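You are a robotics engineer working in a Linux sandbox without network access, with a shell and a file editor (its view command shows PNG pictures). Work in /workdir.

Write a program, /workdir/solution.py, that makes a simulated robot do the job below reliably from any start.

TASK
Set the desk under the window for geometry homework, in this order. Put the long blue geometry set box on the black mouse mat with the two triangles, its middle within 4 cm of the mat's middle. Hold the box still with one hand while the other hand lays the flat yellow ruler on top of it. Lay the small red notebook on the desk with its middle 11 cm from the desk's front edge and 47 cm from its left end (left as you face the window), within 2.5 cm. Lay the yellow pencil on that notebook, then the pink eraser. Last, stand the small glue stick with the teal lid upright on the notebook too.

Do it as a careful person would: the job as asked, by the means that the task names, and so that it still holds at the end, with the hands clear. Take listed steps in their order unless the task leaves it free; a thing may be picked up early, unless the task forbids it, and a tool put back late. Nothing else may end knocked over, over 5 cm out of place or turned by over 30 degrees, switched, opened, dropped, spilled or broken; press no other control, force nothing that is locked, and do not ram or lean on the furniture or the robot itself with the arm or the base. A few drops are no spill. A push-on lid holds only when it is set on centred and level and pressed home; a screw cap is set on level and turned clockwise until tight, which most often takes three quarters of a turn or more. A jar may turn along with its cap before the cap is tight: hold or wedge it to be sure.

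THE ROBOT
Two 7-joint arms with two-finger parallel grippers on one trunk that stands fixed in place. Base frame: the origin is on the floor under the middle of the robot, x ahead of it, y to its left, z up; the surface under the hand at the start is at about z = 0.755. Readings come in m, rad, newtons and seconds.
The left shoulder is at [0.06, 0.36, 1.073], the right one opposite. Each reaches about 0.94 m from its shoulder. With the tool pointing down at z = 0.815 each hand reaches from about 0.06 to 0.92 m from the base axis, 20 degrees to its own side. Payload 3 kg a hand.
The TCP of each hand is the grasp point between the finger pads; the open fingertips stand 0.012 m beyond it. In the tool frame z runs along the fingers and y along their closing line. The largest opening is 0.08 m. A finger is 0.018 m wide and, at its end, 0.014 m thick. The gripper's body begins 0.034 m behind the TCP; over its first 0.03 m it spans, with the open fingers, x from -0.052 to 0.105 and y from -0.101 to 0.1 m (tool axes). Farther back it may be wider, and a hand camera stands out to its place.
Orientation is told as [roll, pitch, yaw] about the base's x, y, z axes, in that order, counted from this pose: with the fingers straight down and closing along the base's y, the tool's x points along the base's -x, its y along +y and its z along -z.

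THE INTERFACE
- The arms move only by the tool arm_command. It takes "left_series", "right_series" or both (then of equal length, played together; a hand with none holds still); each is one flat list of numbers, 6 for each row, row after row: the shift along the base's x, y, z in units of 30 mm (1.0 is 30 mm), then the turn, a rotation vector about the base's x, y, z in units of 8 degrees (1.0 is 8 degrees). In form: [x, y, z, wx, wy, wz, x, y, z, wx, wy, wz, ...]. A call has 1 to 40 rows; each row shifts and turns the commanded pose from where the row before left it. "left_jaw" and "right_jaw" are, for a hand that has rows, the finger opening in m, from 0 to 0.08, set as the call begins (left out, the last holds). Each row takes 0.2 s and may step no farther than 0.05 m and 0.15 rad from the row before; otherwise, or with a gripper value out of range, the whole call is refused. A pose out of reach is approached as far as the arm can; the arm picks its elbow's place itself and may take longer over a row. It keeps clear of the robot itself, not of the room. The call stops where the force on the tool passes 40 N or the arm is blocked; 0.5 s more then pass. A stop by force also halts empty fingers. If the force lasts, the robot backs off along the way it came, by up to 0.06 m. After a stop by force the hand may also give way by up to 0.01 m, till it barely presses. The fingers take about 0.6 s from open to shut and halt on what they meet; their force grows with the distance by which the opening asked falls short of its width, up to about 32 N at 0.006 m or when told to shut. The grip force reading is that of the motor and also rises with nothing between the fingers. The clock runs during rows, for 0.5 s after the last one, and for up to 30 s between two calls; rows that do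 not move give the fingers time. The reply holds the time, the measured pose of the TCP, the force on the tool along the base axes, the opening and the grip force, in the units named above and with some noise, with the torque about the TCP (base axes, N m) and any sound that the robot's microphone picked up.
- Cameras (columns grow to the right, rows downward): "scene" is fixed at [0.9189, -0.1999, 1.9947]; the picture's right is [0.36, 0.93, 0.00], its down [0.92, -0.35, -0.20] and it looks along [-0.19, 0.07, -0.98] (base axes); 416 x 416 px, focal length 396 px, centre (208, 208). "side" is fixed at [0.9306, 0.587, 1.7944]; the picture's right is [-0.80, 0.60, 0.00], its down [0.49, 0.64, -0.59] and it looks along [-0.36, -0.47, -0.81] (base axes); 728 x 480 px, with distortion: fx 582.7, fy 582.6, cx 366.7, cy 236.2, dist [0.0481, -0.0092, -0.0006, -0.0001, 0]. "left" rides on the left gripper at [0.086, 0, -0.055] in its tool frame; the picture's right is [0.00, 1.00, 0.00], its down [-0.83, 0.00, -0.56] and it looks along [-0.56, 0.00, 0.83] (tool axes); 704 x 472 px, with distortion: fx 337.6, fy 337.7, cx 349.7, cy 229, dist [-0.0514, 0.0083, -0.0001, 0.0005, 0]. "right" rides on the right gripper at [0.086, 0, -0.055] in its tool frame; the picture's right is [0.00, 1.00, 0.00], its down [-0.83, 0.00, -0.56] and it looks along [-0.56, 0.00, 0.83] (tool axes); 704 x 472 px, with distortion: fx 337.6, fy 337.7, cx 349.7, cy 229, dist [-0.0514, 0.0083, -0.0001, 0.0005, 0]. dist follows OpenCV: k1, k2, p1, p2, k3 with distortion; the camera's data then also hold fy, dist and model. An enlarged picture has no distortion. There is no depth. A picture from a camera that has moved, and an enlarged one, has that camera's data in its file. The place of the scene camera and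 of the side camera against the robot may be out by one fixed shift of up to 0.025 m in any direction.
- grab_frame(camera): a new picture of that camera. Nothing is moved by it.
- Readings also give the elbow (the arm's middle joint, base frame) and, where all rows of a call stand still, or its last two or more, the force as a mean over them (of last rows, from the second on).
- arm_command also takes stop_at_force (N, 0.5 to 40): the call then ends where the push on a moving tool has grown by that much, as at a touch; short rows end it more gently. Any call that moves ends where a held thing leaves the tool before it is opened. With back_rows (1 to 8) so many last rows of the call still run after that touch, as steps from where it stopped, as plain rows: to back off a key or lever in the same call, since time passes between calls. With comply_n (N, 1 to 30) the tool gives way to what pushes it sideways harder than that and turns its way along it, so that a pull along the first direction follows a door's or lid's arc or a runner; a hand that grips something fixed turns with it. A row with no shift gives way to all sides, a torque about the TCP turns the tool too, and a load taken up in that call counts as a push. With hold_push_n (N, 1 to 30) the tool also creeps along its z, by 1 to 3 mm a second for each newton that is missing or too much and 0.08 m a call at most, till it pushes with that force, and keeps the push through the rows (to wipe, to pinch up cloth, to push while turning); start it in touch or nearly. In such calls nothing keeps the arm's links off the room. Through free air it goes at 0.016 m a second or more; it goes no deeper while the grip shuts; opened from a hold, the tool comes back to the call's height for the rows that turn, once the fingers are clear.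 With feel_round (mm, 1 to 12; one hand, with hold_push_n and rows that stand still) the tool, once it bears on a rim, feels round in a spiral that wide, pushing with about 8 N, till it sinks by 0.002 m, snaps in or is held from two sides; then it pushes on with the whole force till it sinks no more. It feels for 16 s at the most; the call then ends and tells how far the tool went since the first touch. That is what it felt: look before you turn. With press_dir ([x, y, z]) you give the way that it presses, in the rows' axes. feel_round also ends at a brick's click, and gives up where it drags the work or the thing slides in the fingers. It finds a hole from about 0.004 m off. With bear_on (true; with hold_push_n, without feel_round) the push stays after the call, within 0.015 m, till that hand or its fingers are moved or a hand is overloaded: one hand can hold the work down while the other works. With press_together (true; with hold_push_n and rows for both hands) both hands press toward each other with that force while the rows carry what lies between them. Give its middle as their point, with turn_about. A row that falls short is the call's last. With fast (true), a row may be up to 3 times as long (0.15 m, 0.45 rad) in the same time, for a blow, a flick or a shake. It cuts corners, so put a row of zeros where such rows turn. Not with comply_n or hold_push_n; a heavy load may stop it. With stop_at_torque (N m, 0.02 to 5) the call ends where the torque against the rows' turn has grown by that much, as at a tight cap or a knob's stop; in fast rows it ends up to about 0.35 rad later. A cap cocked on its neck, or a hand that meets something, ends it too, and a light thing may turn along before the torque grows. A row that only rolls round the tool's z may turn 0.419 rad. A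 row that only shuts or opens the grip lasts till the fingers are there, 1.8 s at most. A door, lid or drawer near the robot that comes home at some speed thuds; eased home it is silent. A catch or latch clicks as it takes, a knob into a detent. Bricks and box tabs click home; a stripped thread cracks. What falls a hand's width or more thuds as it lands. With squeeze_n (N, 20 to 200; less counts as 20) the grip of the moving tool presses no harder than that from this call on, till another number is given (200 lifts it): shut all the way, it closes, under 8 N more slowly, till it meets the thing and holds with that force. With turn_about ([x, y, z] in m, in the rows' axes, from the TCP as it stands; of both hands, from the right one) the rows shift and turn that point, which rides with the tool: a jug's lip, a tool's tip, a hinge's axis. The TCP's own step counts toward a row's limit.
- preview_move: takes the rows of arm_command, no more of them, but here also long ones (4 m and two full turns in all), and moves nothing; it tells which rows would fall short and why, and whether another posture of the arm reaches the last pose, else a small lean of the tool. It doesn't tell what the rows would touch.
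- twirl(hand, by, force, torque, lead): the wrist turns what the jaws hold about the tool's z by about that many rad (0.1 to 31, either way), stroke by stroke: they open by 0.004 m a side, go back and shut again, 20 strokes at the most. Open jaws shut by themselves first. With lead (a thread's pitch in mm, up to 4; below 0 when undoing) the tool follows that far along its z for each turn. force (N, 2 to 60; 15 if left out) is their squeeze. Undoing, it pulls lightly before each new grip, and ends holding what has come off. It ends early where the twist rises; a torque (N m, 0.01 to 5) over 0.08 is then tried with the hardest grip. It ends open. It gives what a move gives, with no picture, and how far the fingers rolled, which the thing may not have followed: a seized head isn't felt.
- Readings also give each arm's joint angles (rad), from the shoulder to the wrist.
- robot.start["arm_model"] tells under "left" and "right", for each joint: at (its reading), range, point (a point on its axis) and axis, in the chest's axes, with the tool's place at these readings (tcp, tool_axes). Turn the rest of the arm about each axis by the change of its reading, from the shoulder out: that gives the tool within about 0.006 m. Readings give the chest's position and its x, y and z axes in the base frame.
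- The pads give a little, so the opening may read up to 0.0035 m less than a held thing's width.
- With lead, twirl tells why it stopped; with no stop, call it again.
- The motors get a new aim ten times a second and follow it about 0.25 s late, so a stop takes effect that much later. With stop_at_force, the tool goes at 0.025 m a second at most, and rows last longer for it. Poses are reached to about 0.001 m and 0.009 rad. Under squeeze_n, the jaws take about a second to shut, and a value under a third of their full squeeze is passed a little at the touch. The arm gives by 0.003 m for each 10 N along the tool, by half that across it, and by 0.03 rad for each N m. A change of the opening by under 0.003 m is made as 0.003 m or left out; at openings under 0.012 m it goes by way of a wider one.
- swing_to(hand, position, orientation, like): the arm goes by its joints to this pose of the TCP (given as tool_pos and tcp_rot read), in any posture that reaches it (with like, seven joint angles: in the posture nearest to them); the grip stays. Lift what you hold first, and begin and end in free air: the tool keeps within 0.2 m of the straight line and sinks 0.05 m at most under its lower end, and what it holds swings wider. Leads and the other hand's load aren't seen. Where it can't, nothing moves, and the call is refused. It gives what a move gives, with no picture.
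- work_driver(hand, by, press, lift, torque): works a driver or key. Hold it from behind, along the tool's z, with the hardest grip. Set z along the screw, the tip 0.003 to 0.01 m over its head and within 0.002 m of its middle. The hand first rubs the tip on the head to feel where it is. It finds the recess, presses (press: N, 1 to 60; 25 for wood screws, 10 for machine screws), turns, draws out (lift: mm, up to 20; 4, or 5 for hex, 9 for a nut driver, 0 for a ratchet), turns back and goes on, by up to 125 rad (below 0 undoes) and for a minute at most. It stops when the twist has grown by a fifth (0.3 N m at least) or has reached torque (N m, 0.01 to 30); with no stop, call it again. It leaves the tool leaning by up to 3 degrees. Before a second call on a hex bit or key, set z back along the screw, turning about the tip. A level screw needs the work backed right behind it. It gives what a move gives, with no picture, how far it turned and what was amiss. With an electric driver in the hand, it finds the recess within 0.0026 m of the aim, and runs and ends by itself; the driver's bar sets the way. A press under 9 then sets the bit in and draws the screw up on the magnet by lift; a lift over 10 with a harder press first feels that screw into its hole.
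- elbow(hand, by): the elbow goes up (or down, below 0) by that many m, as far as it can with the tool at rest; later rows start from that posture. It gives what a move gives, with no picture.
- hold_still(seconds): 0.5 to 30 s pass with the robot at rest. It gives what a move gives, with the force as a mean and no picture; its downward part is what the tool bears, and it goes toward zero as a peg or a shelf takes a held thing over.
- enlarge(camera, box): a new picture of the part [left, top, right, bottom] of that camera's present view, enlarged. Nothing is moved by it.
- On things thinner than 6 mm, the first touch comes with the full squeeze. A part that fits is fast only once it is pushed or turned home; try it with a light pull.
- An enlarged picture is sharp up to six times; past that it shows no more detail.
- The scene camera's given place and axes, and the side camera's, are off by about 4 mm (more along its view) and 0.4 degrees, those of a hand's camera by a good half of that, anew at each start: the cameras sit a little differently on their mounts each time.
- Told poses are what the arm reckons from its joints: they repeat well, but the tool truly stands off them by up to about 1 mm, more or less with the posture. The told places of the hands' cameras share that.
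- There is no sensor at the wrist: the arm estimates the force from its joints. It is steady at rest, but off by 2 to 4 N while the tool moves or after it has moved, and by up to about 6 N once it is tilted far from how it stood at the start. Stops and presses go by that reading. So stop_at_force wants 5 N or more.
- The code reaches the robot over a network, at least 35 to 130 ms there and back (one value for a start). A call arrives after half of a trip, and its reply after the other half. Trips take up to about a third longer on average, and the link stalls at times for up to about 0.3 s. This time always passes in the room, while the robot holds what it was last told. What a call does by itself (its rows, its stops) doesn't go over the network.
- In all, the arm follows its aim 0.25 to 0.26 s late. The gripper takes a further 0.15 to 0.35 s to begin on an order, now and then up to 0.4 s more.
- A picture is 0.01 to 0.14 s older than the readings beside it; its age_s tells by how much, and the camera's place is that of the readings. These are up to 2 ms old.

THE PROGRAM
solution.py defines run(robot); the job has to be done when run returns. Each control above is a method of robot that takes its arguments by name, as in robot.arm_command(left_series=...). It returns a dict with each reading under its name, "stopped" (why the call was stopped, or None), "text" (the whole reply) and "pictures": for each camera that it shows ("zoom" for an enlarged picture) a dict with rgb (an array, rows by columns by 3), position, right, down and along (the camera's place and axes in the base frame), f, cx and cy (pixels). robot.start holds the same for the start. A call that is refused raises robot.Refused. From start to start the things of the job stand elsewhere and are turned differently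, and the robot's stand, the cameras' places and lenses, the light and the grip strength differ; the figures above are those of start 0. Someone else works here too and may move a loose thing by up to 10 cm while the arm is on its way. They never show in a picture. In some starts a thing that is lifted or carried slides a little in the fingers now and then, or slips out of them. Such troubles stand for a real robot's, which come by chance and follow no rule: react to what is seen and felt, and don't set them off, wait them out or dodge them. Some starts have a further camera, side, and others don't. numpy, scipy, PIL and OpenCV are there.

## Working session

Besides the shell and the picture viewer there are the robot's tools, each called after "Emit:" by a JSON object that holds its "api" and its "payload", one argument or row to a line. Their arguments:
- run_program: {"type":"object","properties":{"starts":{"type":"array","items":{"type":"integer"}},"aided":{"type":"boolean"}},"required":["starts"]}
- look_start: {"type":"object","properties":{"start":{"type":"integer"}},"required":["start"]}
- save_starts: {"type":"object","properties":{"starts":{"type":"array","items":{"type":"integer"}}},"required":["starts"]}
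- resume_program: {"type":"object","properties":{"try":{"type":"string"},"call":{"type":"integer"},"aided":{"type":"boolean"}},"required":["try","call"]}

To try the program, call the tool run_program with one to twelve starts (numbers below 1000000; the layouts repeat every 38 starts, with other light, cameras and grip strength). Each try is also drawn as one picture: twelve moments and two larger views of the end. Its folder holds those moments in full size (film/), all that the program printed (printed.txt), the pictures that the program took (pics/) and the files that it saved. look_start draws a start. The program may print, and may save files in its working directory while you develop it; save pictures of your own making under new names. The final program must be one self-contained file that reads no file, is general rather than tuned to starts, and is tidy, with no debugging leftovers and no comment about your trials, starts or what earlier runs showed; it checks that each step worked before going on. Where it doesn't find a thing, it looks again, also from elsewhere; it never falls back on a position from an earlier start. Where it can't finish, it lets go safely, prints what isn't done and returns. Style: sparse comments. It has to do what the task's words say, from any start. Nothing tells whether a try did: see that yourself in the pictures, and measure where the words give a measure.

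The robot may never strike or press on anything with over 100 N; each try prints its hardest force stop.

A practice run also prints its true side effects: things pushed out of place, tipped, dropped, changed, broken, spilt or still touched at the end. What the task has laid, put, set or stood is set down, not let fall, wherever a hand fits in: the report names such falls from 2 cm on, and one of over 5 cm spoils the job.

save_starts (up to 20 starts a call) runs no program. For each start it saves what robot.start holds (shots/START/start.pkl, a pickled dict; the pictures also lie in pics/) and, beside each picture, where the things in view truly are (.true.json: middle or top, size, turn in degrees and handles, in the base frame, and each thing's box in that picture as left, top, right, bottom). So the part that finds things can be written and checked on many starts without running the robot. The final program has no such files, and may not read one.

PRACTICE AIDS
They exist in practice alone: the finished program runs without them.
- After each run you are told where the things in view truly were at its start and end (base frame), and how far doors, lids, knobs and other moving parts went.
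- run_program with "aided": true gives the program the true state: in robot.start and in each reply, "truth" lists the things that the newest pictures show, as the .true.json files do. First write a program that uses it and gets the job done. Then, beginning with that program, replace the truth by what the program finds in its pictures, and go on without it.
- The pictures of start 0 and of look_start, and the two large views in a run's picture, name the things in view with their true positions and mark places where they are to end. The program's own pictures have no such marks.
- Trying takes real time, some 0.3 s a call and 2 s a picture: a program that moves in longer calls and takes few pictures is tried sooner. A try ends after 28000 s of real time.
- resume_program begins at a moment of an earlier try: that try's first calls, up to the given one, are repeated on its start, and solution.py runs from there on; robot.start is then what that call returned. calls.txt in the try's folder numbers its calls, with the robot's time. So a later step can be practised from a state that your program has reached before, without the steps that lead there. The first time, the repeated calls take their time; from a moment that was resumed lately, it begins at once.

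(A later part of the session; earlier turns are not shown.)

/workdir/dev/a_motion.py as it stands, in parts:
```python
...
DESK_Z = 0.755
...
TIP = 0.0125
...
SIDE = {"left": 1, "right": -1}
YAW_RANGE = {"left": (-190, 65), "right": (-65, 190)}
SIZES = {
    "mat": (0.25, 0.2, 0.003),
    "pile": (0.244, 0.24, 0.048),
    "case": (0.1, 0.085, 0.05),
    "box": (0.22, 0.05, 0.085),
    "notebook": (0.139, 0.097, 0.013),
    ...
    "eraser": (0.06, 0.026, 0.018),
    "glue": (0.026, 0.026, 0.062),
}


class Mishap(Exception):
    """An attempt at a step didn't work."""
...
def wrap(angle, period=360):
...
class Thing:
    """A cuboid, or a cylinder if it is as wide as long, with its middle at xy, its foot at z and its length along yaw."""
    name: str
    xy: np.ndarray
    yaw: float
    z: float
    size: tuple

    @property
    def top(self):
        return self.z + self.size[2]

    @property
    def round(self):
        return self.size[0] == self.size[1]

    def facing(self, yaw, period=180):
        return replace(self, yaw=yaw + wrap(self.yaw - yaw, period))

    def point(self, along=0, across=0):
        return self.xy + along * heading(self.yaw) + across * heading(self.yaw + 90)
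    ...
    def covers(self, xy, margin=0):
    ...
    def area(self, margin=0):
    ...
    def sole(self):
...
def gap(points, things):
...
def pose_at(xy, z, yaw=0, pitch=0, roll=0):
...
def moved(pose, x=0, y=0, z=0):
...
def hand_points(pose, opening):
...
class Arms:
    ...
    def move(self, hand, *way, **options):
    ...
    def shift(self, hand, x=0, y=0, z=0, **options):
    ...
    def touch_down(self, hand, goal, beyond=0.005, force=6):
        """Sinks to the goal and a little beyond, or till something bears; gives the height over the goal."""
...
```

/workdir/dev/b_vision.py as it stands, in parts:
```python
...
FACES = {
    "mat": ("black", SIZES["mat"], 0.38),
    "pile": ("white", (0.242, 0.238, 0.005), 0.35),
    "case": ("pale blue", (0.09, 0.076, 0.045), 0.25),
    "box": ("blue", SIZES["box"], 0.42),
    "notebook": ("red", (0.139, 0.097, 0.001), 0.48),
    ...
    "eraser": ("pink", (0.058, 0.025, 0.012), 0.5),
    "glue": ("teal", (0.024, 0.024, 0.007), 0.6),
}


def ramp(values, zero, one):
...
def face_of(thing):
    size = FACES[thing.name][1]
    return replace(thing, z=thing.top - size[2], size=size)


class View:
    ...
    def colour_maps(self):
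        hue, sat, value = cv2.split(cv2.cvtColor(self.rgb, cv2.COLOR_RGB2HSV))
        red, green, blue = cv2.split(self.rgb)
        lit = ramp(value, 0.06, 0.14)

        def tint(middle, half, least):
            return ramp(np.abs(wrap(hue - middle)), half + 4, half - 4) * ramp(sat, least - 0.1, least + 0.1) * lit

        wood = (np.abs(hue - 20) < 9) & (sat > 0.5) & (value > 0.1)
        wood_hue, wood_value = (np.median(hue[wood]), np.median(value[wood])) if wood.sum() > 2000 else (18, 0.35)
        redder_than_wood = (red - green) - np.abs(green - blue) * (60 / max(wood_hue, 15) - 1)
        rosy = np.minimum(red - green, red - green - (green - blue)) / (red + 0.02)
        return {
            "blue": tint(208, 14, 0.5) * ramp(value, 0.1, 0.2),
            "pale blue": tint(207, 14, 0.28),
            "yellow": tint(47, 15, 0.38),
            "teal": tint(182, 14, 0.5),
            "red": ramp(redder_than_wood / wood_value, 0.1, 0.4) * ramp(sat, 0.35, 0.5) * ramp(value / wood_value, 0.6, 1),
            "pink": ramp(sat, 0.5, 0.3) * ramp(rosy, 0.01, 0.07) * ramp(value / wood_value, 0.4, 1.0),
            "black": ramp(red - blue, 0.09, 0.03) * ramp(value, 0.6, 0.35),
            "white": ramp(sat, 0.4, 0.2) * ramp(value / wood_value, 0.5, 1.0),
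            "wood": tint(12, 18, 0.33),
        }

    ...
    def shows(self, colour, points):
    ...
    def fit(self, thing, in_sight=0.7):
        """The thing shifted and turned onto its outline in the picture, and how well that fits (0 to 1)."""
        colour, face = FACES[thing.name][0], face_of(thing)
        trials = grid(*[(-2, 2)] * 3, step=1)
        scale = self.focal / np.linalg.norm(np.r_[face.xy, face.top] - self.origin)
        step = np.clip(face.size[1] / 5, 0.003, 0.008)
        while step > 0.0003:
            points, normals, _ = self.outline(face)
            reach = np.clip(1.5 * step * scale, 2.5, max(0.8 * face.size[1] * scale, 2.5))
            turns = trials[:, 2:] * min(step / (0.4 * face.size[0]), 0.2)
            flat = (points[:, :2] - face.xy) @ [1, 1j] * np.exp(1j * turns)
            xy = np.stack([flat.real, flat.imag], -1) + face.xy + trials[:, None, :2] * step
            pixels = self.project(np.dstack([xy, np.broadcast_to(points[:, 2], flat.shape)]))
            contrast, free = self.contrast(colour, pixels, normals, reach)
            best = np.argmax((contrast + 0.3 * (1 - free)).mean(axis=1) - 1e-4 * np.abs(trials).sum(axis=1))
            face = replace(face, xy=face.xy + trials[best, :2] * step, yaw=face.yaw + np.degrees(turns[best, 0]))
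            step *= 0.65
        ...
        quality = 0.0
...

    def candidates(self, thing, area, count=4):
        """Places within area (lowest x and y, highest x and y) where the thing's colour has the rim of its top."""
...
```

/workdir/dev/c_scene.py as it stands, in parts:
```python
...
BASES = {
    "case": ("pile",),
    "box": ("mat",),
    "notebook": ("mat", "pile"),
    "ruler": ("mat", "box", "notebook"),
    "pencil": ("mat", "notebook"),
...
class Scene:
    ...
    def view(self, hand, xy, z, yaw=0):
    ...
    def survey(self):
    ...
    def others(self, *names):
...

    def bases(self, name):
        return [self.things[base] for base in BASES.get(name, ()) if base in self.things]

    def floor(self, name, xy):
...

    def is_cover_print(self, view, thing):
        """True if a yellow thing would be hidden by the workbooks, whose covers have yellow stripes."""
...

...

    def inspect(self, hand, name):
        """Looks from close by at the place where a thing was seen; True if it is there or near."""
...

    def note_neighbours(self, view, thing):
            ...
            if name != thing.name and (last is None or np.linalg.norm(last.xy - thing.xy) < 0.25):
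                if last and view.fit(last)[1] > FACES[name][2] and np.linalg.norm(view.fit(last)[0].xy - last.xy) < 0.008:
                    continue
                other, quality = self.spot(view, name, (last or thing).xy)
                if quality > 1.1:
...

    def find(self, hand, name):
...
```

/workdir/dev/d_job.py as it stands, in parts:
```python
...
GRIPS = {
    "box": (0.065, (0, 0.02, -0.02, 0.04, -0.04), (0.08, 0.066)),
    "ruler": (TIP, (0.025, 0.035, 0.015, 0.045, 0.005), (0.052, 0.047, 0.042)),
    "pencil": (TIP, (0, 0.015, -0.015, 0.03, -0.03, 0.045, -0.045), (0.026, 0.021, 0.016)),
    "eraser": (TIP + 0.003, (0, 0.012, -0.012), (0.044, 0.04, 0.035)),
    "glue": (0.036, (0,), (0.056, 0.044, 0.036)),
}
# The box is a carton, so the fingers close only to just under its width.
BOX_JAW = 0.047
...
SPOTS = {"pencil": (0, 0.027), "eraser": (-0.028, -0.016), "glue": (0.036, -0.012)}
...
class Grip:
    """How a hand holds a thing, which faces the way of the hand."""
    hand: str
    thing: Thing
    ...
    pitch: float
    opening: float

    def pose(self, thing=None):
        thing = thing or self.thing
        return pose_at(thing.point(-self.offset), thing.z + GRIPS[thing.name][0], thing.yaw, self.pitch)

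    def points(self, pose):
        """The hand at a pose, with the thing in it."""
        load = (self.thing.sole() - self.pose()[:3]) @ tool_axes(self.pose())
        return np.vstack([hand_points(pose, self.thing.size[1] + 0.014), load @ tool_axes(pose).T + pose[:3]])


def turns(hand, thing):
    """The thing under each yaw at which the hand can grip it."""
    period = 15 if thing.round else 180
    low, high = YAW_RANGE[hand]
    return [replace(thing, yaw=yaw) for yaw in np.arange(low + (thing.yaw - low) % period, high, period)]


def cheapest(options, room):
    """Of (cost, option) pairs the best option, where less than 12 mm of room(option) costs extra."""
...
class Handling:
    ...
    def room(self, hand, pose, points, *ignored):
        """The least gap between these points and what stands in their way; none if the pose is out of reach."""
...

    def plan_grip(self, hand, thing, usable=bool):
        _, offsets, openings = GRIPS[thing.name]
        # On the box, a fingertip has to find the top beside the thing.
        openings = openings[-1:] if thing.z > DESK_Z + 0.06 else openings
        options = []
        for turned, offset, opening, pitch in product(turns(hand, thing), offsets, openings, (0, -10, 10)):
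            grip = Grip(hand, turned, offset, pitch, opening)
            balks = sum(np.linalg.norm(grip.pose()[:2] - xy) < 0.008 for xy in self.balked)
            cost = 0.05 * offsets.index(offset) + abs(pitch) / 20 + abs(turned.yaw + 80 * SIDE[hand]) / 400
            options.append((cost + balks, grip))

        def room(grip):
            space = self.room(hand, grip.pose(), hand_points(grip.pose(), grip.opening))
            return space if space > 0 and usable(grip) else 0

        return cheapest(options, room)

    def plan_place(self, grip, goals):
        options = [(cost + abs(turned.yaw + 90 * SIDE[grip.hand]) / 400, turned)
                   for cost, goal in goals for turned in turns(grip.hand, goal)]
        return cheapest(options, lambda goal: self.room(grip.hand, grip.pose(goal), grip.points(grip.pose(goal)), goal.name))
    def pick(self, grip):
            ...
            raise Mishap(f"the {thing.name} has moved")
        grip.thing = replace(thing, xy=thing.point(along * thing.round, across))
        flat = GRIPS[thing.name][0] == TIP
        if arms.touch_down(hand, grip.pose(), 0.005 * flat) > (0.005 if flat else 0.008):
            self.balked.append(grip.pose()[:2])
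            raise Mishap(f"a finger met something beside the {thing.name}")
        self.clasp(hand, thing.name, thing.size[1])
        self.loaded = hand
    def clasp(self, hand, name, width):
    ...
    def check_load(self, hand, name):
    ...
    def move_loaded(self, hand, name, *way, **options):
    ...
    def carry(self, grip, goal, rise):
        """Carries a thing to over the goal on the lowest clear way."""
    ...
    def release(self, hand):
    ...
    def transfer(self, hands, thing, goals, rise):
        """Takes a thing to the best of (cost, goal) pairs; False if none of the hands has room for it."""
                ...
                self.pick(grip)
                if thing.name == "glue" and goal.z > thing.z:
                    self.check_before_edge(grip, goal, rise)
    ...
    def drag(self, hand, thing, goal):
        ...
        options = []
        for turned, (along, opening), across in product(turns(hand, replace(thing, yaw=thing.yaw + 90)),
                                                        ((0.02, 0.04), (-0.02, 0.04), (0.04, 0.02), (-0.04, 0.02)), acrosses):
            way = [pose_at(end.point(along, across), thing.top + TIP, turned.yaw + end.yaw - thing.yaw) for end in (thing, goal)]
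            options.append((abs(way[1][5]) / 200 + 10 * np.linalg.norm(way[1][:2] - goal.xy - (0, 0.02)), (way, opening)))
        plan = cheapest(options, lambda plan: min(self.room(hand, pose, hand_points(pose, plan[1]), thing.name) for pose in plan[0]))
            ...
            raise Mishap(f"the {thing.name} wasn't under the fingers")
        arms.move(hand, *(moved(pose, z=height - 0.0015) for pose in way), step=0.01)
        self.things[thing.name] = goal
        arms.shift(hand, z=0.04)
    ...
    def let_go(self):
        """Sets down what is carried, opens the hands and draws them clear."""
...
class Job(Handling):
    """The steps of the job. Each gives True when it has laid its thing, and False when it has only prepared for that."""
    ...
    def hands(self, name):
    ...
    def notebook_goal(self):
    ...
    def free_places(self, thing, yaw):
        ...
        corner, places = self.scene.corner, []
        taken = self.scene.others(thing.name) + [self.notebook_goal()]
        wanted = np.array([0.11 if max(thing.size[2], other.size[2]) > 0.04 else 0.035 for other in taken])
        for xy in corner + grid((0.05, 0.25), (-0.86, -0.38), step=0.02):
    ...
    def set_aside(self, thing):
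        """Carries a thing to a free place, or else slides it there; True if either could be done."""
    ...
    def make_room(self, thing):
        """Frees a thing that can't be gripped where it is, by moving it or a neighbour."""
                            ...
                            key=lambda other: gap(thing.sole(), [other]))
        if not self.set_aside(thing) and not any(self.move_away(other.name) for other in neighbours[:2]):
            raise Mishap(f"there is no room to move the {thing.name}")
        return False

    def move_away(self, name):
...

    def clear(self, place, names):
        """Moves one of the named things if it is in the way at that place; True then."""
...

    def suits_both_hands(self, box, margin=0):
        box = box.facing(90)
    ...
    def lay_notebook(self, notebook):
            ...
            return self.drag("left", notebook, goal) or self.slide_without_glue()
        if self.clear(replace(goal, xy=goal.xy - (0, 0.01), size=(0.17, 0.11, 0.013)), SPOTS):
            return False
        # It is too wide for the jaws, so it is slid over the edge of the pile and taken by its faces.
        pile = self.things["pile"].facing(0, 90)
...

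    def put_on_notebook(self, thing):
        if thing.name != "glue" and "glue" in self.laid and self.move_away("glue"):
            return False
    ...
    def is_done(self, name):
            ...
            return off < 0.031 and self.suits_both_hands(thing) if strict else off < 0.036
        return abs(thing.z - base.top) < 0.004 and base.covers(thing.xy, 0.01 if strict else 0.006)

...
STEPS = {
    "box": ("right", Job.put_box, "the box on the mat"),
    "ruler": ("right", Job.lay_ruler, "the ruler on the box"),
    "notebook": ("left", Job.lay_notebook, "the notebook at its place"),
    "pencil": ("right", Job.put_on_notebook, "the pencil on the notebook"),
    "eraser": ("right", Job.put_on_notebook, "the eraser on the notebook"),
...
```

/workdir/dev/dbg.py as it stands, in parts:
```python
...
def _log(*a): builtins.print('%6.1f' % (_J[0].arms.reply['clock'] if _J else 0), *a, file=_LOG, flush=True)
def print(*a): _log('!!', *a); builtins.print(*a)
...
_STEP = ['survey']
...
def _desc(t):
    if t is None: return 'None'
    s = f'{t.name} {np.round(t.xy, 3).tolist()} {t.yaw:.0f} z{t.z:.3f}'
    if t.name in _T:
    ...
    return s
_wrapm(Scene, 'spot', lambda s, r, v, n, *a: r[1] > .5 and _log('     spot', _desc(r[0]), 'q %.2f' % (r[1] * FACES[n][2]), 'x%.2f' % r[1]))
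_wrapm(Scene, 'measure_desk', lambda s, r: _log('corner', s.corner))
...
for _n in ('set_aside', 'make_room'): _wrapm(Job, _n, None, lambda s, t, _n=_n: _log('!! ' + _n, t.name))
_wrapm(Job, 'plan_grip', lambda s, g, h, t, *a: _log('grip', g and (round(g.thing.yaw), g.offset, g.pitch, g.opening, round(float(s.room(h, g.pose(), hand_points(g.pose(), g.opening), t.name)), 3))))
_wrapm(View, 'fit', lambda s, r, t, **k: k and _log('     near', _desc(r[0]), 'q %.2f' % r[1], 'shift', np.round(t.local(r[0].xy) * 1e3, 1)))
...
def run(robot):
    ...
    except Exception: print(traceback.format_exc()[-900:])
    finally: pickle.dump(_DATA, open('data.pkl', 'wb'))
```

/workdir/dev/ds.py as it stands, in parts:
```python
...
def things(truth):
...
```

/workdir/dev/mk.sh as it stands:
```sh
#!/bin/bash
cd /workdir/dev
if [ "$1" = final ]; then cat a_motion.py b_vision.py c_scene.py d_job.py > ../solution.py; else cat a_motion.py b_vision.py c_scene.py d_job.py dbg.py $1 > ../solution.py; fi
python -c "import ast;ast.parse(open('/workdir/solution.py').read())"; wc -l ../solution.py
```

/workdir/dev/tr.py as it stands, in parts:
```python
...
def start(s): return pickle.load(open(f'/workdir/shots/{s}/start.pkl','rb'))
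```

```bash
cd /workdir; grep "truth\|!!\|== done\|spot ruler\|spot box" runs/012_start8/log.txt | cut -c1-130 | sed -n '1,75p'; echo; grep -B6 -A8 "passed its limit" runs/012_start11/log.txt | cut -c1-260 | head -24
```

```text
  11.2      spot ruler [0.705, 0.362] 97 z0.816 err [126.0, 421.0] dz 61 q 0.48 x0.83
  15.9      spot ruler [0.581, -0.062] 73 z0.755 err [2.0, -3.0] dz 0 q 0.91 x1.57
  25.3      spot box [0.788, -0.423] 54 z0.755 err [-0.0, -0.0] dz 0 q 0.96 x2.30
  25.3      spot ruler [0.582, -0.059] 73 z0.755 err [3.0, -0.0] dz 0 q 0.95 x1.64
  29.3      spot box [0.788, -0.423] 55 z0.755 err [0.0, -0.0] dz 0 q 0.91 x2.16
  32.5    truth box [0.788, -0.423, 0.797] -> [0.729, -0.412, 0.798] yaw -122.0 tilt 0
  32.5    truth box [0.729, -0.412, 0.798] -> [0.71, -0.408, 0.797] yaw -123.0 tilt 0
  32.5 !! Trying again: the box has moved.
  38.9      spot box [0.711, -0.408] 56 z0.755 err [1.0, 0.0] dz 0 q 0.88 x2.09
  40.4      spot box [0.71, -0.408] 56 z0.755 err [0.0, -0.0] dz 0 q 0.83 x1.98
  53.8 !! Trying again: the box slipped out.
  61.1      spot box [0.711, -0.405] 56 z0.755 err [1.0, 2.0] dz 0 q 0.83 x1.97
  62.8      spot box [0.711, -0.407] 56 z0.755 err [1.0, 0.0] dz 0 q 0.90 x2.14
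  89.2    truth box [0.71, -0.407, 0.797] -> [0.8, -0.073, 0.8] yaw -85.0 tilt 0
  89.2      spot box [0.8, -0.074] 94 z0.758 err [0.0, -1.0] dz 0 q 0.97 x2.31
  89.2 == done box
  91.5      spot ruler [0.579, -0.059] 73 z0.755 err [-0.0, -0.0] dz 0 q 0.99 x1.71
 141.4    truth ruler [0.579, -0.059, 0.756] -> [0.802, -0.099, 0.844] yaw -86.0 tilt 0
 141.4      spot ruler [0.802, -0.102] 93 z0.843 err [-0.0, -3.0] dz 0 q 0.66 x1.13
 141.4 == done ruler
 161.1    truth notebook [0.66, 0.368, 0.81] -> [0.668, 0.263, 0.81] yaw 0.0 tilt 0
 205.1    truth notebook [0.668, 0.263, 0.81] -> [0.642, 0.073, 0.762] yaw 0.0 tilt 0
 205.1      spot box [0.717, 0.001] 6 z0.755 err [-84.0, 74.0] dz -3 q 0.25 x0.60
 205.1      spot ruler [0.651, -0.18] 82 z0.755 err [-151.0, -81.0] dz -88 q 0.33 x0.56
 215.6    truth notebook [0.642, 0.073, 0.762] -> [0.644, 0.064, 0.762] yaw -1.0 tilt 0
 215.6      spot box [0.716, 0.002] 5 z0.755 err [-85.0, 75.0] dz -3 q 0.25 x0.60
 215.6      spot ruler [0.651, -0.179] 82 z0.755 err [-151.0, -80.0] dz -88 q 0.33 x0.57
 215.6 == done notebook
 223.0      spot ruler [0.804, -0.145] 94 z0.843 err [2.0, -46.0] dz 0 q 0.32 x0.56
 251.4    truth pencil [0.659, -0.182, 0.758] -> [0.62, 0.058, 0.772] yaw -90.0 tilt 60
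 251.4      spot box [0.709, 0.004] 4 z0.755 err [-92.0, 77.0] dz -3 q 0.25 x0.60
 251.4 == done pencil
 255.2 !! make_room eraser
 255.2 !! set_aside eraser
 260.9      spot box [0.801, -0.074] 94 z0.758 err [-0.0, -1.0] dz 0 q 0.92 x2.19
 260.9 !! set_aside box
 288.1    truth box [0.801, -0.073, 0.8] -> [0.586, -0.245, 0.797] yaw -89.0 tilt 0
 288.1    truth ruler [0.802, -0.099, 0.844] -> [0.585, -0.271, 0.841] yaw -90.0 tilt 0
 288.1      spot box [0.585, -0.247] 90 z0.755 err [-1.0, -2.0] dz 0 q 0.71 x1.70
 292.3 !! Trying again: the box has moved.
 299.8      spot box [0.586, -0.247] 90 z0.755 err [-0.0, -2.0] dz 0 q 0.69 x1.65
 327.9    truth box [0.586, -0.245, 0.797] -> [0.801, -0.071, 0.8] yaw -85.0 tilt 0
 327.9    truth ruler [0.585, -0.271, 0.841] -> [0.802, -0.097, 0.844] yaw -85.0 tilt 0
 327.9      spot box [0.801, -0.073] 95 z0.758 err [0.0, -2.0] dz 0 q 0.63 x1.51
 327.9 == done box
 329.8      spot ruler [0.802, -0.1] 94 z0.843 err [0.0, -3.0] dz 0 q 0.70 x1.20
 329.8 == done ruler
 337.9      spot box [0.715, 0.004] 6 z0.755 err [-86.0, 75.0] dz -3 q 0.25 x0.60
 337.9 == done notebook
 346.3      spot box [0.708, 0.006] 184 z0.755 err [-93.0, 77.0] dz -3 q 0.26 x0.62
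 346.3 == done pencil
 350.0 !! make_room eraser
 350.0 !! set_aside eraser
 355.6      spot box [0.8, -0.073] 95 z0.758 err [-1.0, -2.0] dz 0 q 0.91 x2.17
 355.6 !! set_aside box
 382.8    truth box [0.801, -0.071, 0.8] -> [0.588, -0.245, 0.797] yaw -89.0 tilt 0
 382.8    truth ruler [0.802, -0.097, 0.844] -> [0.586, -0.272, 0.841] yaw -90.0 tilt 0
 382.8      spot box [0.588, -0.247] 90 z0.755 err [0.0, -2.0] dz 0 q 0.70 x1.67
 410.8    truth box [0.588, -0.245, 0.797] -> [0.8, -0.072, 0.8] yaw -84.0 tilt 0
 410.8    truth ruler [0.586, -0.272, 0.841] -> [0.8, -0.098, 0.844] yaw -85.0 tilt 0
 410.8      spot box [0.8, -0.074] 95 z0.758 err [-0.0, -2.0] dz 0 q 0.81 x1.94
 410.8 == done box
 412.6      spot ruler [0.8, -0.101] 95 z0.843 err [-0.0, -3.0] dz 0 q 0.70 x1.21
 412.6 == done ruler
 420.6      spot box [0.714, 0.003] 6 z0.755 err [-86.0, 75.0] dz -3 q 0.25 x0.60
 420.6 == done notebook
 429.1      spot box [0.707, 0.003] 5 z0.755 err [-93.0, 75.0] dz -3 q 0.26 x0.61
 429.1 == done pencil
 433.0 !! make_room eraser
 433.0 !! set_aside eraser
 438.8      spot box [0.799, -0.073] 95 z0.758 err [-1.0, -1.0] dz 0 q 0.92 x2.20
 438.8 !! set_aside box
 466.3    truth box [0.8, -0.072, 0.8] -> [0.586, -0.246, 0.797] yaw -90.0 tilt 0
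 466.3    truth ruler [0.8, -0.098, 0.844] -> [0.584, -0.272, 0.841] yaw -90.0 tilt 0
 466.3      spot box [0.586, -0.247] 90 z0.755 err [0.0, -1.0] dz 0 q 0.78 x1.85

 198.3    view/travel left [0.5364, 0.0639, 0.9684] [-0.0, 15.0, 0.0] F [0.0, 1.4, -0.1] w 0.08 0.0  DRIFT [-0.0006, -0.0021, -0.0016, -0.1146, 0.4699, 0.0]
 198.3    truth notebook [0.566, 0.27, 0.81] -> [0.543, 0.075, 0.762] yaw 1.0 tilt 0
 198.3 pic 19 look_notebook left
 198.3      spot notebook [0.546, 0.077] 91 z0.755 err [3.0, 2.0] dz 0 q 0.92 x1.93
 202.5    drag/travel left [0.5453, 0.0967, 0.8002] [0.0, 0.0, 1.0] F [-0.1, -0.4, 2.1] w 0.04 0.1 
 205.1    drag/touch_down left [0.546, 0.0971, 0.7809] [0.0, 0.0, 1.0] F [-0.1, 0.1, 1.2] w 0.04 0.1  STOP row 10 (left hand): touch; the commanded pose now l err [0.0, 0.0, 0.005, 0.0, 0.401, 0.13]
 206.2    lay_notebook/drag left [0.5458, 0.0968, 0.7808] [0.0, 0.0, 1.0] F [1.5, 0.8, -0.4] w 0.04 0.1  STOP row 3 (left hand): the force on the tool passed its limit at 40 N (the readings are from after the  err [-0.001, 0.011, 0.001, 0.0, 0.286, 0.688] ODD 
 206.2 !! Trying again: the left hand was stopped: stopped in row 3 (left hand): the force on the tool passed its limit at 40 N (the readings are from after the stop); the commanded pose is now the measured one.
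 208.4    let_go/jaws left [0.5458, 0.0968, 0.7809] [0.0, 0.0, 1.0] F [1.4, 0.9, -0.3] w 0.056 0.1  ODD ['stops so far: 1, the hardest at 40 N']
 210.8    see_to/let_go left [0.5455, 0.0971, 0.9297] [0.0, 0.0, 1.0] F [0.5, -0.4, -0.6] w 0.056 0.0  ODD ['stops so far: 1, the hardest at 40 N']
 210.8 == step notebook 3
 212.5    view/travel left [0.5354, 0.0771, 0.9699] [0.0, 15.0, 1.0] F [0.8, 0.0, -0.6] w 0.08 0.1  ODD ['stops so far: 1, the hardest at 40 N']
 212.5 pic 20 look_notebook left
 212.5      spot notebook [0.546, 0.077] 91 z0.755 err [3.0, 2.0] dz 0 q 0.93 x1.94
 216.6    drag/travel left [0.5453, 0.0964, 0.8002] [0.0, 0.0, 2.0] F [-0.7, 0.7, 1.3] w 0.04 0.0  ODD ['stops so far: 1, the hardest at 40 N']
 219.3    drag/touch_down left [0.5454, 0.0967, 0.7807] [0.0, 0.0, 1.0] F [-0.4, 1.3, 1.3] w 0.04 0.1  STOP row 10 (left hand): touch; the commanded pose now l err [-0.001, -0.0, 0.005, 0.229, 0.229, 0.23] ODD ['stops so far: 1, the hardest at 40 N']
```

```bash
cd /workdir; grep -n -B3 -A1 "40 N" runs/012_start11/calls.txt | head -8 | cut -c1-420; tail -3 runs/012_start11/calls.txt | cut -c1-200; grep -B4 "slipped" runs/012_start8/log.txt | cut -c1-170; grep -h "lay_notebook/drag" runs/01[12]*/log.txt | cut -c1-130 | awk 'NR%2==1' | head -24
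```

```text
154 360.1 s arm_command
155 360.1 s grab_frame
156 363.6 s arm_command
  43.6      near box [0.708, -0.41] 56 z0.755 err [-2.0, -2.0] dz 0 q 0.80 shift [-0.1 -0.1]
  48.7    pick/touch_down right [0.7093, -0.4086, 0.82] [0.0, 0.0, 56.0] F [-2.9, -0.3, -0.2] w 0.0801 0.1 
  51.9    clasp/jaws right [0.7092, -0.4087, 0.82] [0.0, 0.0, 56.0] F [-3.9, 0.0, 0.5] w 0.0493 11.5 
  53.8    carry/move_loaded right [0.7268, -0.3425, 0.8527] [0.0, 0.0, 64.0] F [-0.7, 0.1, -2.4] w 0.0465 0.0  STOP row 5 (right hand): the held thing left the tool; the 
  53.8 !! Trying again: the box slipped out.
--
 726.7      near box [0.588, -0.25] 90 z0.755 err [1.0, -6.0] dz 0 q 0.79 shift [ 0.6 -1.6]
 731.7    pick/touch_down right [0.5878, -0.2463, 0.8187] [0.0, -0.0, 90.0] F [0.0, 0.6, 0.9] w 0.0801 0.1 
 735.3    clasp/jaws right [0.5878, -0.2463, 0.8188] [0.0, -0.0, 90.0] F [-0.3, 0.5, 1.0] w 0.0493 8.7 
 737.6    carry/move_loaded right [0.7121, -0.1446, 0.8718] [0.0, 0.0, 93.0] F [-1.7, -0.5, 0.9] w 0.0473 0.0  STOP row 8 (right hand): the held thing left the tool; the 
 737.6 !! Trying again: the box slipped out.
 130.8    lay_notebook/drag left [0.6494, 0.2403, 0.828] [0.0, 0.0, 0.0] F [-1.2, 1.1, 2.2] w 0.0399 0.0 
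 186.9    lay_notebook/drag left [0.645, 0.0393, 0.78] [0.0, -0.0, 0.0] F [-1.7, 1.5, 4.1] w 0.0403 0.4 
 152.1    lay_notebook/drag left [0.5993, 0.284, 0.8284] [0.0, 0.0, 0.0] F [-1.8, 5.0, 2.9] w 0.0399 0.1  DRIFT [0.0022, -0.0007, 
 199.7    lay_notebook/drag left [0.5924, 0.0851, 0.7806] [-0.0, 0.0, -0.0] F [0.4, -1.1, 3.2] w 0.0399 0.0 
 129.3    lay_notebook/drag left [0.6214, 0.2912, 0.8287] [0.0, -1.0, 0.0] F [0.9, 2.9, 5.5] w 0.0403 0.1  DRIFT [0.0006, 0.0023, 
 183.0    lay_notebook/drag left [0.596, 0.0911, 0.7811] [0.0, -0.0, 1.0] F [1.5, 2.6, 4.5] w 0.04 0.1 
 144.6    lay_notebook/drag left [0.6531, 0.2353, 0.8285] [0.0, -0.0, 0.0] F [-0.4, 2.3, 6.8] w 0.0413 0.1  DRIFT [-0.0007, 0.0021
 125.0    lay_notebook/drag left [0.618, 0.2333, 0.8285] [0.0, -0.0, 0.0] F [-0.4, 3.5, 2.7] w 0.0394 0.1 
 152.6    lay_notebook/drag left [0.5678, 0.2911, 0.8283] [0.0, -0.0, 0.0] F [-0.9, 2.9, 3.3] w 0.0398 0.0 
 206.2    lay_notebook/drag left [0.5458, 0.0968, 0.7808] [0.0, 0.0, 1.0] F [1.5, 0.8, -0.4] w 0.04 0.1  STOP row 3 (left hand): t
 221.5    lay_notebook/drag left [0.5456, 0.0869, 0.8189] [0.0, 0.0, 0.0] F [1.0, 0.6, 0.4] w 0.04 0.1  ODD ['stops so far: 1, the
 117.2    lay_notebook/drag left [0.5978, 0.3359, 0.8667] [0.0, -0.0, 1.0] F [0.4, 0.1, -1.7] w 0.0403 0.0 
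 159.3    lay_notebook/drag left [0.6511, 0.282, 0.8671] [0.0, -0.0, 1.0] F [1.7, 1.7, 0.5] w 0.0399 0.0 
 213.8    lay_notebook/drag left [0.6468, 0.084, 0.8198] [-0.0, 0.0, 0.0] F [1.6, 1.0, 0.4] w 0.0399 0.0 
 157.3    lay_notebook/drag left [0.5965, 0.2359, 0.8664] [-0.0, -0.0, -0.0] F [-2.2, 1.7, -2.1] w 0.0405 0.0 
```

```bash
cd /workdir/dev && cat > ed.py <<'E'
def sub(f,*pairs):
    s=open(f).read()
    for a,b in zip(pairs[::2],pairs[1::2]):
        assert s.count(a)==1,(f,s.count(a),a)
        s=s.replace(a,b)
    open(f,'w').write(s)
E
python - <<'E'
from ed import sub
sub('a_motion.py','''    "glue": (0.026, 0.026, 0.062),
}
''','''    "glue": (0.026, 0.026, 0.062),
}
FALLEN_GLUE = (0.062, 0.026, 0.026)
''','''    def facing(self''','''    @property
    def kind(self):
        return "fallen glue" if self.size == FALLEN_GLUE else self.name

    def facing(self''')
sub('b_vision.py','''    "glue": ("teal", (0.024, 0.024, 0.007), 0.6),
''','''    "glue": ("teal", (0.024, 0.024, 0.007), 0.6),
    "fallen glue": ("pale", (0.062, 0.022, 0.018), 0.6),
''','size = FACES[thing.name][1]','size = FACES[thing.kind][1]',
'''        colour, face = FACES[thing.name][0], face_of(thing)
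        trials''','''        colour, face = FACES[thing.kind][0], face_of(thing)
        trials''',
'''        colour, face = FACES[thing.name][0], face_of(thing)
        cell''','''        colour, face = FACES[thing.kind][0], face_of(thing)
        cell''',
'''            "wood": tint''','''            "pale": np.maximum(ramp(green / wood_value, 0.65, 1.0), tint(182, 14, 0.5)),
            "wood": tint''')
s=open('c_scene.py').read()
a=s.index('    def is_cover_print'); b=s.index('    def inspect')
s=s[:a]+'''    def sighting(self, view, guess):
        """A guess fitted to the picture, and its fit as a share of what counts."""
        thing, quality = view.fit(guess)
        colour, _, least = FACES[thing.kind]
        if abs(self.floor(thing.name, thing.xy) - thing.z) > 0.005:
            return thing, 0
        # The workbooks have yellow stripes on their covers.
        if colour == "yellow" and gap(np.linspace([*thing.xy, thing.top], view.origin, 60), self.named("pile")) < 0:
            return thing, 0
        if thing.kind == "fallen glue":
            lid, foot = view.shows("teal", np.array([[*thing.point(end), thing.top - 0.004] for end in (0.026, -0.026)]))
            return replace(thing, yaw=thing.yaw + 180 * (foot > lid)), abs(lid - foot) * quality / least
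        return thing, quality / least

    def spot(self, view, name, around=None):
        """The best sighting of a thing in a picture, and its fit as a share of what counts."""
        whole = self.corner + np.array([(-0.02, -1.17), (0.45, 0)])
        if around is not None:
            whole = (around + np.array([[-0.15], [0.15]])).clip(*whole)
        levels = [(DESK_Z, whole)] + [(base.top, base.area().clip(*whole)) for base in self.bases(name) if base.name != "mat"]
        sizes = [SIZES[name], FALLEN_GLUE] if name == "glue" else [SIZES[name]]
        sightings = [self.sighting(view, guess) for (z, area), size in product(levels, sizes) if (area[0] < area[1]).all()
                     for guess in view.candidates(Thing(name, None, 0, z, size), area)]
        thing, quality = max(sightings, key=lambda pair: pair[1], default=(None, 0))
        return thing and view.fit(replace(thing, z=self.floor(name, thing.xy)))[0], quality

'''+s[b:]
open('c_scene.py','w').write(s)
sub('c_scene.py','''    def bases(self, name):
        return [self.things[base] for base in BASES.get(name, ()) if base in self.things]
''','''    def named(self, *names):
        return [self.things[name] for name in names if name in self.things]

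    def bases(self, name):
        return self.named(*BASES.get(name, ()))
''','''                if last and view.fit(last)[1] > FACES[name][2] and np.linalg.norm(view.fit(last)[0].xy - last.xy) < 0.008:
                    continue
''','''                if last:
                    other, quality = self.sighting(view, last)
                    if quality > 1 and np.linalg.norm(other.xy - last.xy) < 0.008:
                        continue
''')
sub('d_job.py','''    "glue": (0.036, (0,), (0.056, 0.044, 0.036)),
''','''    "glue": (0.036, (0,), (0.056, 0.044, 0.036)),
    "fallen glue": (TIP + 0.004, (0, 0.01, -0.01), (0.046, 0.04, 0.035)),
''',
'''    """How a hand holds a thing, which faces the way of the hand."""''','''    """How a hand holds a thing, which faces the way of the hand unless it is held by its ends."""''',
'''    opening: float

    def pose(self, thing=None):
        thing = thing or self.thing
        return pose_at(thing.point(-self.offset), thing.z + GRIPS[thing.name][0], thing.yaw, self.pitch)
''','''    opening: float
    by_ends: bool = False

    @property
    def width(self):
        return self.thing.size[0 if self.by_ends else 1]

    def pose(self, thing=None):
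        thing = thing or self.thing
        return pose_at(thing.point(-self.offset), thing.z + GRIPS[thing.kind][0], thing.yaw + 90 * self.by_ends, self.pitch)
''','hand_points(pose, self.thing.size[1] + 0.014)','hand_points(pose, self.width + 0.014)',
'''def turns(hand, thing):
    """The thing under each yaw at which the hand can grip it."""
    period = 15 if thing.round else 180
    low, high = YAW_RANGE[hand]
''','''def turns(hand, thing, lengthwise=False):
    """The thing under each yaw at which the hand can close across it, or along it."""
    period = 15 if thing.round else 180
    low, high = np.array(YAW_RANGE[hand]) - 90 * lengthwise
''',
'''        _, offsets, openings = GRIPS[thing.name]
''','''        _, offsets, openings = GRIPS[thing.kind]
''','''        options = []
        for turned, offset, opening, pitch in product(turns(hand, thing), offsets, openings, (0, -10, 10)):
            grip = Grip(hand, turned, offset, pitch, opening)
            balks = sum(np.linalg.norm(grip.pose()[:2] - xy) < 0.008 for xy in self.balked)
            cost = 0.05 * offsets.index(offset) + abs(pitch) / 20 + abs(turned.yaw + 80 * SIDE[hand]) / 400
            options.append((cost + balks, grip))

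''','''        grips = [Grip(hand, *choice) for choice in product(turns(hand, thing), offsets, (0, -10, 10), openings)]
        if thing.name == "eraser":
            grips += [Grip(hand, turned, 0, pitch, 0.078, True) for turned, pitch in product(turns(hand, thing, True), (0, -10, 10))]

        def cost(grip):
            pose = grip.pose()
            balks = sum(np.linalg.norm(pose[:2] - met[:2]) < 0.008 and abs(wrap(pose[5] - met[5], 180)) < 20 for met in self.balked)
            bend = abs(grip.pitch) / 20 + abs(pose[5] + 80 * SIDE[hand]) / 400
            return 0.05 * offsets.index(grip.offset) + bend + 0.9 * grip.by_ends + balks

''','''        return cheapest(options, room)
''','''        return cheapest([(cost(grip), grip) for grip in grips], room)
''',
'''        options = [(cost + abs(turned.yaw + 90 * SIDE[grip.hand]) / 400, turned)
                   for cost, goal in goals for turned in turns(grip.hand, goal)]''','''        options = [(cost + abs(grip.pose(turned)[5] + 90 * SIDE[grip.hand]) / 400, turned)
                   for cost, goal in goals for turned in turns(grip.hand, goal, grip.by_ends)]''',
'''        grip.thing = replace(thing, xy=thing.point(along * thing.round, across))
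        flat = GRIPS[thing.name][0] == TIP
''','''        grip.thing = replace(thing, xy=thing.point(along * (thing.size[0] < 0.07), across))
        flat = GRIPS[thing.kind][0] == TIP
''','self.balked.append(grip.pose()[:2])','self.balked.append(grip.pose())','self.clasp(hand, thing.name, thing.size[1])','self.clasp(hand, thing.name, grip.width)',
'if thing.name == "glue" and goal.z > thing.z:','if thing.kind == "glue" and goal.z > thing.z:',
'''        for turned, (along, opening), across in product(turns(hand, replace(thing, yaw=thing.yaw + 90)),
                                                        ((0.02, 0.04), (-0.02, 0.04), (0.04, 0.02), (-0.04, 0.02)), acrosses):
            way = [pose_at(end.point(along, across), thing.top + TIP, turned.yaw + end.yaw - thing.yaw) for end in (thing, goal)]
''','''        alongs = ((0.02, 0.04), (-0.02, 0.04), (0.04, 0.02), (-0.04, 0.02))
        for turned, (along, opening), across in product(turns(hand, thing, True), alongs, acrosses):
            way = [pose_at(end.point(along, across), thing.top + TIP, end.facing(turned.yaw).yaw + 90) for end in (thing, goal)]
''','''        arms.move(hand, *(moved(pose, z=height - 0.0015) for pose in way), step=0.01)
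''','''        arms.move(hand, *[moved(pose, z=height) for pose in (way[0], way[0], way[1])], step=0.006, hold_push_n=6)
''',
'''        taken = self.scene.others(thing.name) + [self.notebook_goal()]
''','''        taken = self.scene.others(thing.name) + [self.notebook_goal()] + [goal for _, goal in self.box_goals()[:1]]
''',
'''        if not self.set_aside(thing) and not any(self.move_away(other.name) for other in neighbours[:2]):
            raise Mishap(f"there is no room to move the {thing.name}")
        return False
''','''        if not self.set_aside(thing):
            if not any(self.move_away(other.name) for other in neighbours[:2]):
                raise Mishap(f"there is no room to move the {thing.name}")
            self.move_away(thing.name)
        return False
''')
s=open('d_job.py').read()
a=s.index('    def clear(self'); b=s.index('    def suits_both_hands')
s=s[:a]+'''    def box_goals(self):
        mat = self.things["mat"]
        goals = [(abs(yaw - 90) / 100 + 15 * back, Thing("box", mat.xy - (back, 0), yaw, mat.top, SIZES["box"]))
                 for yaw, back in product(range(80, 135, 5), (0, 0.008, 0.016, 0.024))]
        return sorted([pair for pair in goals if self.suits_both_hands(pair[1], 0.007)], key=lambda pair: pair[0])

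    def put_box(self, box):
        goals = self.box_goals()
        if not goals:
            raise Mishap("the hands don't both reach the mat")
        for thing in self.scene.named("ruler", "pencil", "eraser", "glue"):
            if thing.name not in self.laid and self.hems_in(goals[0][1], thing) and self.move_away(thing.name):
                return False
        return self.transfer(["right"], box, goals, 0.03) or self.make_room(box)

    def hems_in(self, box, thing):
        """Whether the box, once it is there, would leave no room to grip the thing."""
        if gap(thing.sole(), [box]) > 0.12:
            return False
        return not self.plan_grip(STEPS[thing.name][0], thing,
                                  lambda grip: gap(hand_points(grip.pose(), grip.opening), [box]) > 0.008, ignored=["box"])

'''+s[b:]
open('d_job.py','w').write(s)
sub('d_job.py','def plan_grip(self, hand, thing, usable=bool):','def plan_grip(self, hand, thing, usable=bool, ignored=()):',
'space = self.room(hand, grip.pose(), hand_points(grip.pose(), grip.opening))','space = self.room(hand, grip.pose(), hand_points(grip.pose(), grip.opening), *ignored)',
'''        if self.clear(replace(goal, xy=goal.xy - (0, 0.01), size=(0.17, 0.11, 0.013)), SPOTS):
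            return False
''','''        for thing in self.scene.named(*SPOTS):
            if gap(thing.sole(), [goal]) < 0.01 and self.move_away(thing.name):
                return False
''','''    def put_on_notebook(self, thing):
''','''    def stand_up(self, glue):
        """Stands the fallen glue stick up at the desk's front by pitching the hand through a right angle."""
        place = self.scene.corner + (0.085, -0.69)
        grip = Grip("right", replace(glue, yaw=62 + wrap(glue.yaw + 180 - 62)), 0.011, -22, 0.046)
        if self.room("right", grip.pose(), hand_points(grip.pose(), grip.opening)) < 0.005:
            goals = [(0, replace(glue, xy=place, yaw=0, z=DESK_Z))]
            if not self.transfer(self.hands("glue"), glue, goals, 0.025):
                self.make_room(glue)
            return
        self.pick(grip)
        self.carry(grip, grip.pose(replace(grip.thing, xy=place, yaw=180, z=DESK_Z)), 0.04)
        upright = pose_at(place, DESK_Z + 0.042, 180, 68)
        self.move_loaded("right", "glue", moved(upright, z=0.035))
        self.arms.touch_down("right", upright, 0.008)
        self.check_load("right", "glue")
        self.things["glue"] = Thing("glue", place, 0, DESK_Z, SIZES["glue"])
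        self.release("right")
        self.arms.shift("right", z=0.06)

    def put_on_notebook(self, thing):
        if thing.kind == "fallen glue":
            self.stand_up(thing)
            return False
''','return abs(thing.z - base.top) < 0.004 and base.covers','return thing.kind == name and abs(thing.z - base.top) < 0.004 and base.covers')
sub('dbg.py',"lambda s, g, h, t, *a: _log('grip'","lambda s, g, h, t, *a, **k: _log('grip'","s = f'{t.name} {np","s = f'{t.kind} {np","r[1] * FACES[n][2]","r[1] * FACES[r[0].kind][2]")
E
cat > sab_glue.py <<'E'

def run(robot):
    try:
        job = Job(robot); job.scene.survey(); _STEP[0] = 'glue'
        rng = np.random.default_rng(int(robot.start['right_tool_pos'][0] * 1e4))
        g = job.scene.find('left', 'glue'); yaw = rng.uniform(-150, 20); pitch = rng.choice([-30, 30])
        grip = Grip('left', replace(g, yaw=-60), 0, 0, .056); job.pick(grip)
        job.arms.shift('left', z=.03); job.arms.move('left', pose_at(g.xy - (.05, .05), .815, yaw, pitch))
        job.release('left'); job.let_go()
        for k in range(5):
            try:
                g = job.scene.find('left', 'glue')
                print(g.kind, g.xy, g.yaw, _T['glue'])
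                if g.kind == 'glue': break
                job.stand_up(g)
            except Mishap as m: print(m); job.let_go()
    except Exception: print(traceback.format_exc()[-900:])
    finally: pickle.dump(_DATA, open('data.pkl', 'wb'))
E
./mk.sh sab_glue.py
```

```text
1125 ../solution.py
```

Emit:
{"api": "run_program", "payload": {
  "starts": [20,7],
  "aided": true
}}

```text
start 20: the program ran to its end; ended at 105 s after 54 calls; force stops 0; side effects: none; picture: runs/013_start20/film.png
truly, at the start (base frame, m): geometry set box middle [0.503, -0.391, 0.797], turned 65.0 degrees; mouse mat middle [0.605, -0.08, 0.756], turned 96.0 degrees; ruler middle [0.403, 0.031, 0.756], turned 28.0 degrees; notebook middle [0.41, 0.368, 0.81], turned 1.0 degrees; window desk top [0.59, -0.05, 0.755], turned -90.0 degrees; pencil middle [0.327, -0.309, 0.758], turned -116.0 degrees; big pink eraser middle [0.619, -0.369, 0.764], turned 123.0 degrees; glue stick middle [0.51, 0.13, 0.78], turned -90.0 degrees; earphone case middle [0.52, 0.365, 0.828], turned -85.0 degrees; glue stick lid middle [0.51, 0.13, 0.812], turned -90.0 degrees; desk lamp middle [0.725, 0.347, 0.971], turned -90.0 degrees; desk lamp head middle [0.745, 0.112, 1.247], turned to 0.1 degrees (shut 0.0, open 50.0); desk lamp key middle [0.685, 0.33, 0.776], slid to -0.0 (shut 0.0, open 0.002); usb hub middle [0.705, 0.205, 0.768], turned -90.0 degrees; monitor power key middle [0.777, -0.32, 0.889], slid to -0.0 (shut 0.0, open 0.002); workbook middle [0.449, 0.363, 0.798], turned -83.0 degrees
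truly, at the end (base frame, m): geometry set box middle [0.503, -0.391, 0.797], turned 65.0 degrees; mouse mat middle [0.605, -0.08, 0.756], turned 96.0 degrees; ruler middle [0.402, 0.034, 0.756], turned 28.0 degrees; notebook middle [0.41, 0.368, 0.81], turned 1.0 degrees; window desk top [0.59, -0.05, 0.755], turned -90.0 degrees; pencil middle [0.327, -0.309, 0.758], turned -116.0 degrees; big pink eraser middle [0.619, -0.369, 0.764], turned 123.0 degrees; glue stick middle [0.377, -0.152, 0.78], turned -124.0 degrees; glue stick lid middle [0.377, -0.152, 0.812], turned -124.0 degrees; workbook middle [0.449, 0.363, 0.798], turned -83.0 degrees; earphone case middle [0.52, 0.365, 0.828], turned -85.0 degrees; workbook middle [0.447, 0.367, 0.789], turned -84.0 degrees; workbook middle [0.452, 0.362, 0.781], turned -90.0 degrees; workbook middle [0.45, 0.366, 0.774], turned -86.0 degrees; workbook middle [0.453, 0.365, 0.767], turned -86.0 degrees; workbook middle [0.452, 0.363, 0.759], turned -83.0 degrees
truly, parts that move: desk lamp head turns from 0 (shut) to 50 (open) degrees: 0.1 at the start, 0.1 to 0.1 on the way, 0.1 at the end; desk lamp key slides from 0 (shut) to 2 (open) mm: -0 at the start, -0 to -0 on the way, -0 at the end; monitor power key slides from 0 (shut) to 2 (open) mm: -0 at the start, -0 to -0 on the way, -0 at the end
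fallen glue [0.45132134 0.10930047] 196.97930391792224 {'name': 'glue stick', 'centre': [0.454, 0.109, 0.768], 'size': [0.026, 0.026, 0.051], 'yaw': 107.0, 'tilt': 90, 'foot_top_z': [0.751, 0.786]}
the right hand was stopped: it fell short
the right hand was stopped: it fell short
the right hand was stopped: it fell short
the right hand was stopped: it fell short

start 7: the program ran to its end; ended at 118 s after 51 calls; force stops 0; side effects: none; picture: runs/013_start7/film.png
truly, at the start (base frame, m): geometry set box middle [0.802, -0.387, 0.797], turned 132.0 degrees; mouse mat middle [0.82, -0.12, 0.756], turned -90.0 degrees; ruler middle [0.605, 0.007, 0.756], turned -59.0 degrees; notebook middle [0.66, 0.318, 0.81], turned 1.0 degrees; window desk top [0.84, -0.1, 0.755], turned -90.0 degrees; pencil middle [0.67, -0.17, 0.758], turned -90.0 degrees; big pink eraser middle [0.658, -0.547, 0.764], turned -30.0 degrees; glue stick middle [0.76, 0.08, 0.78], turned -90.0 degrees; workbook middle [0.699, 0.313, 0.798], turned -83.0 degrees; workbook middle [0.697, 0.317, 0.789], turned -84.0 degrees; workbook middle [0.702, 0.313, 0.781], turned -90.0 degrees; earphone case middle [0.77, 0.315, 0.828], turned -85.0 degrees; workbook middle [0.7, 0.317, 0.774], turned -86.0 degrees; workbook middle [0.703, 0.315, 0.767], turned -86.0 degrees; workbook middle [0.702, 0.314, 0.759], turned -83.0 degrees; glue stick lid middle [0.76, 0.08, 0.812], turned -90.0 degrees
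truly, at the end (base frame, m): geometry set box middle [0.802, -0.387, 0.797], turned 132.0 degrees; mouse mat middle [0.82, -0.12, 0.756], turned -90.0 degrees; ruler middle [0.605, 0.007, 0.756], turned -59.0 degrees; notebook middle [0.66, 0.318, 0.81], turned 1.0 degrees; window desk top [0.84, -0.1, 0.755], turned -90.0 degrees; pencil middle [0.67, -0.17, 0.758], turned -90.0 degrees; big pink eraser middle [0.658, -0.547, 0.764], turned -30.0 degrees; glue stick middle [0.626, -0.206, 0.78], turned -34.0 degrees; glue stick lid middle [0.626, -0.206, 0.812], turned -34.0 degrees; pen middle [0.6, -0.56, 0.759], turned -90.0 degrees
truly, parts that move: desk lamp head turns from 0 (shut) to 50 (open) degrees: 0.1 at the start, 0.1 to 0.1 on the way, 0.1 at the end; monitor power key slides from 0 (shut) to 2 (open) mm: -0 at the start, -0 to -0 on the way, -0 at the end
fallen glue [0.69386    0.00398803] 228.3445837703251 {'name': 'glue stick', 'centre': [0.696, 0.01, 0.768], 'size': [0.026, 0.026, 0.051], 'yaw': 139.0, 'tilt': 90, 'foot_top_z': [0.75, 0.786]}
glue [ 0.63000969 -0.20720462] 15.153896178058176 {'name': 'glue stick', 'centre': [0.626, -0.206, 0.78], 'size': [0.026, 0.026, 0.051], 'yaw': -34.0, 'tilt': 0, 'foot_top_z': [0.755, 0.806]}
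```

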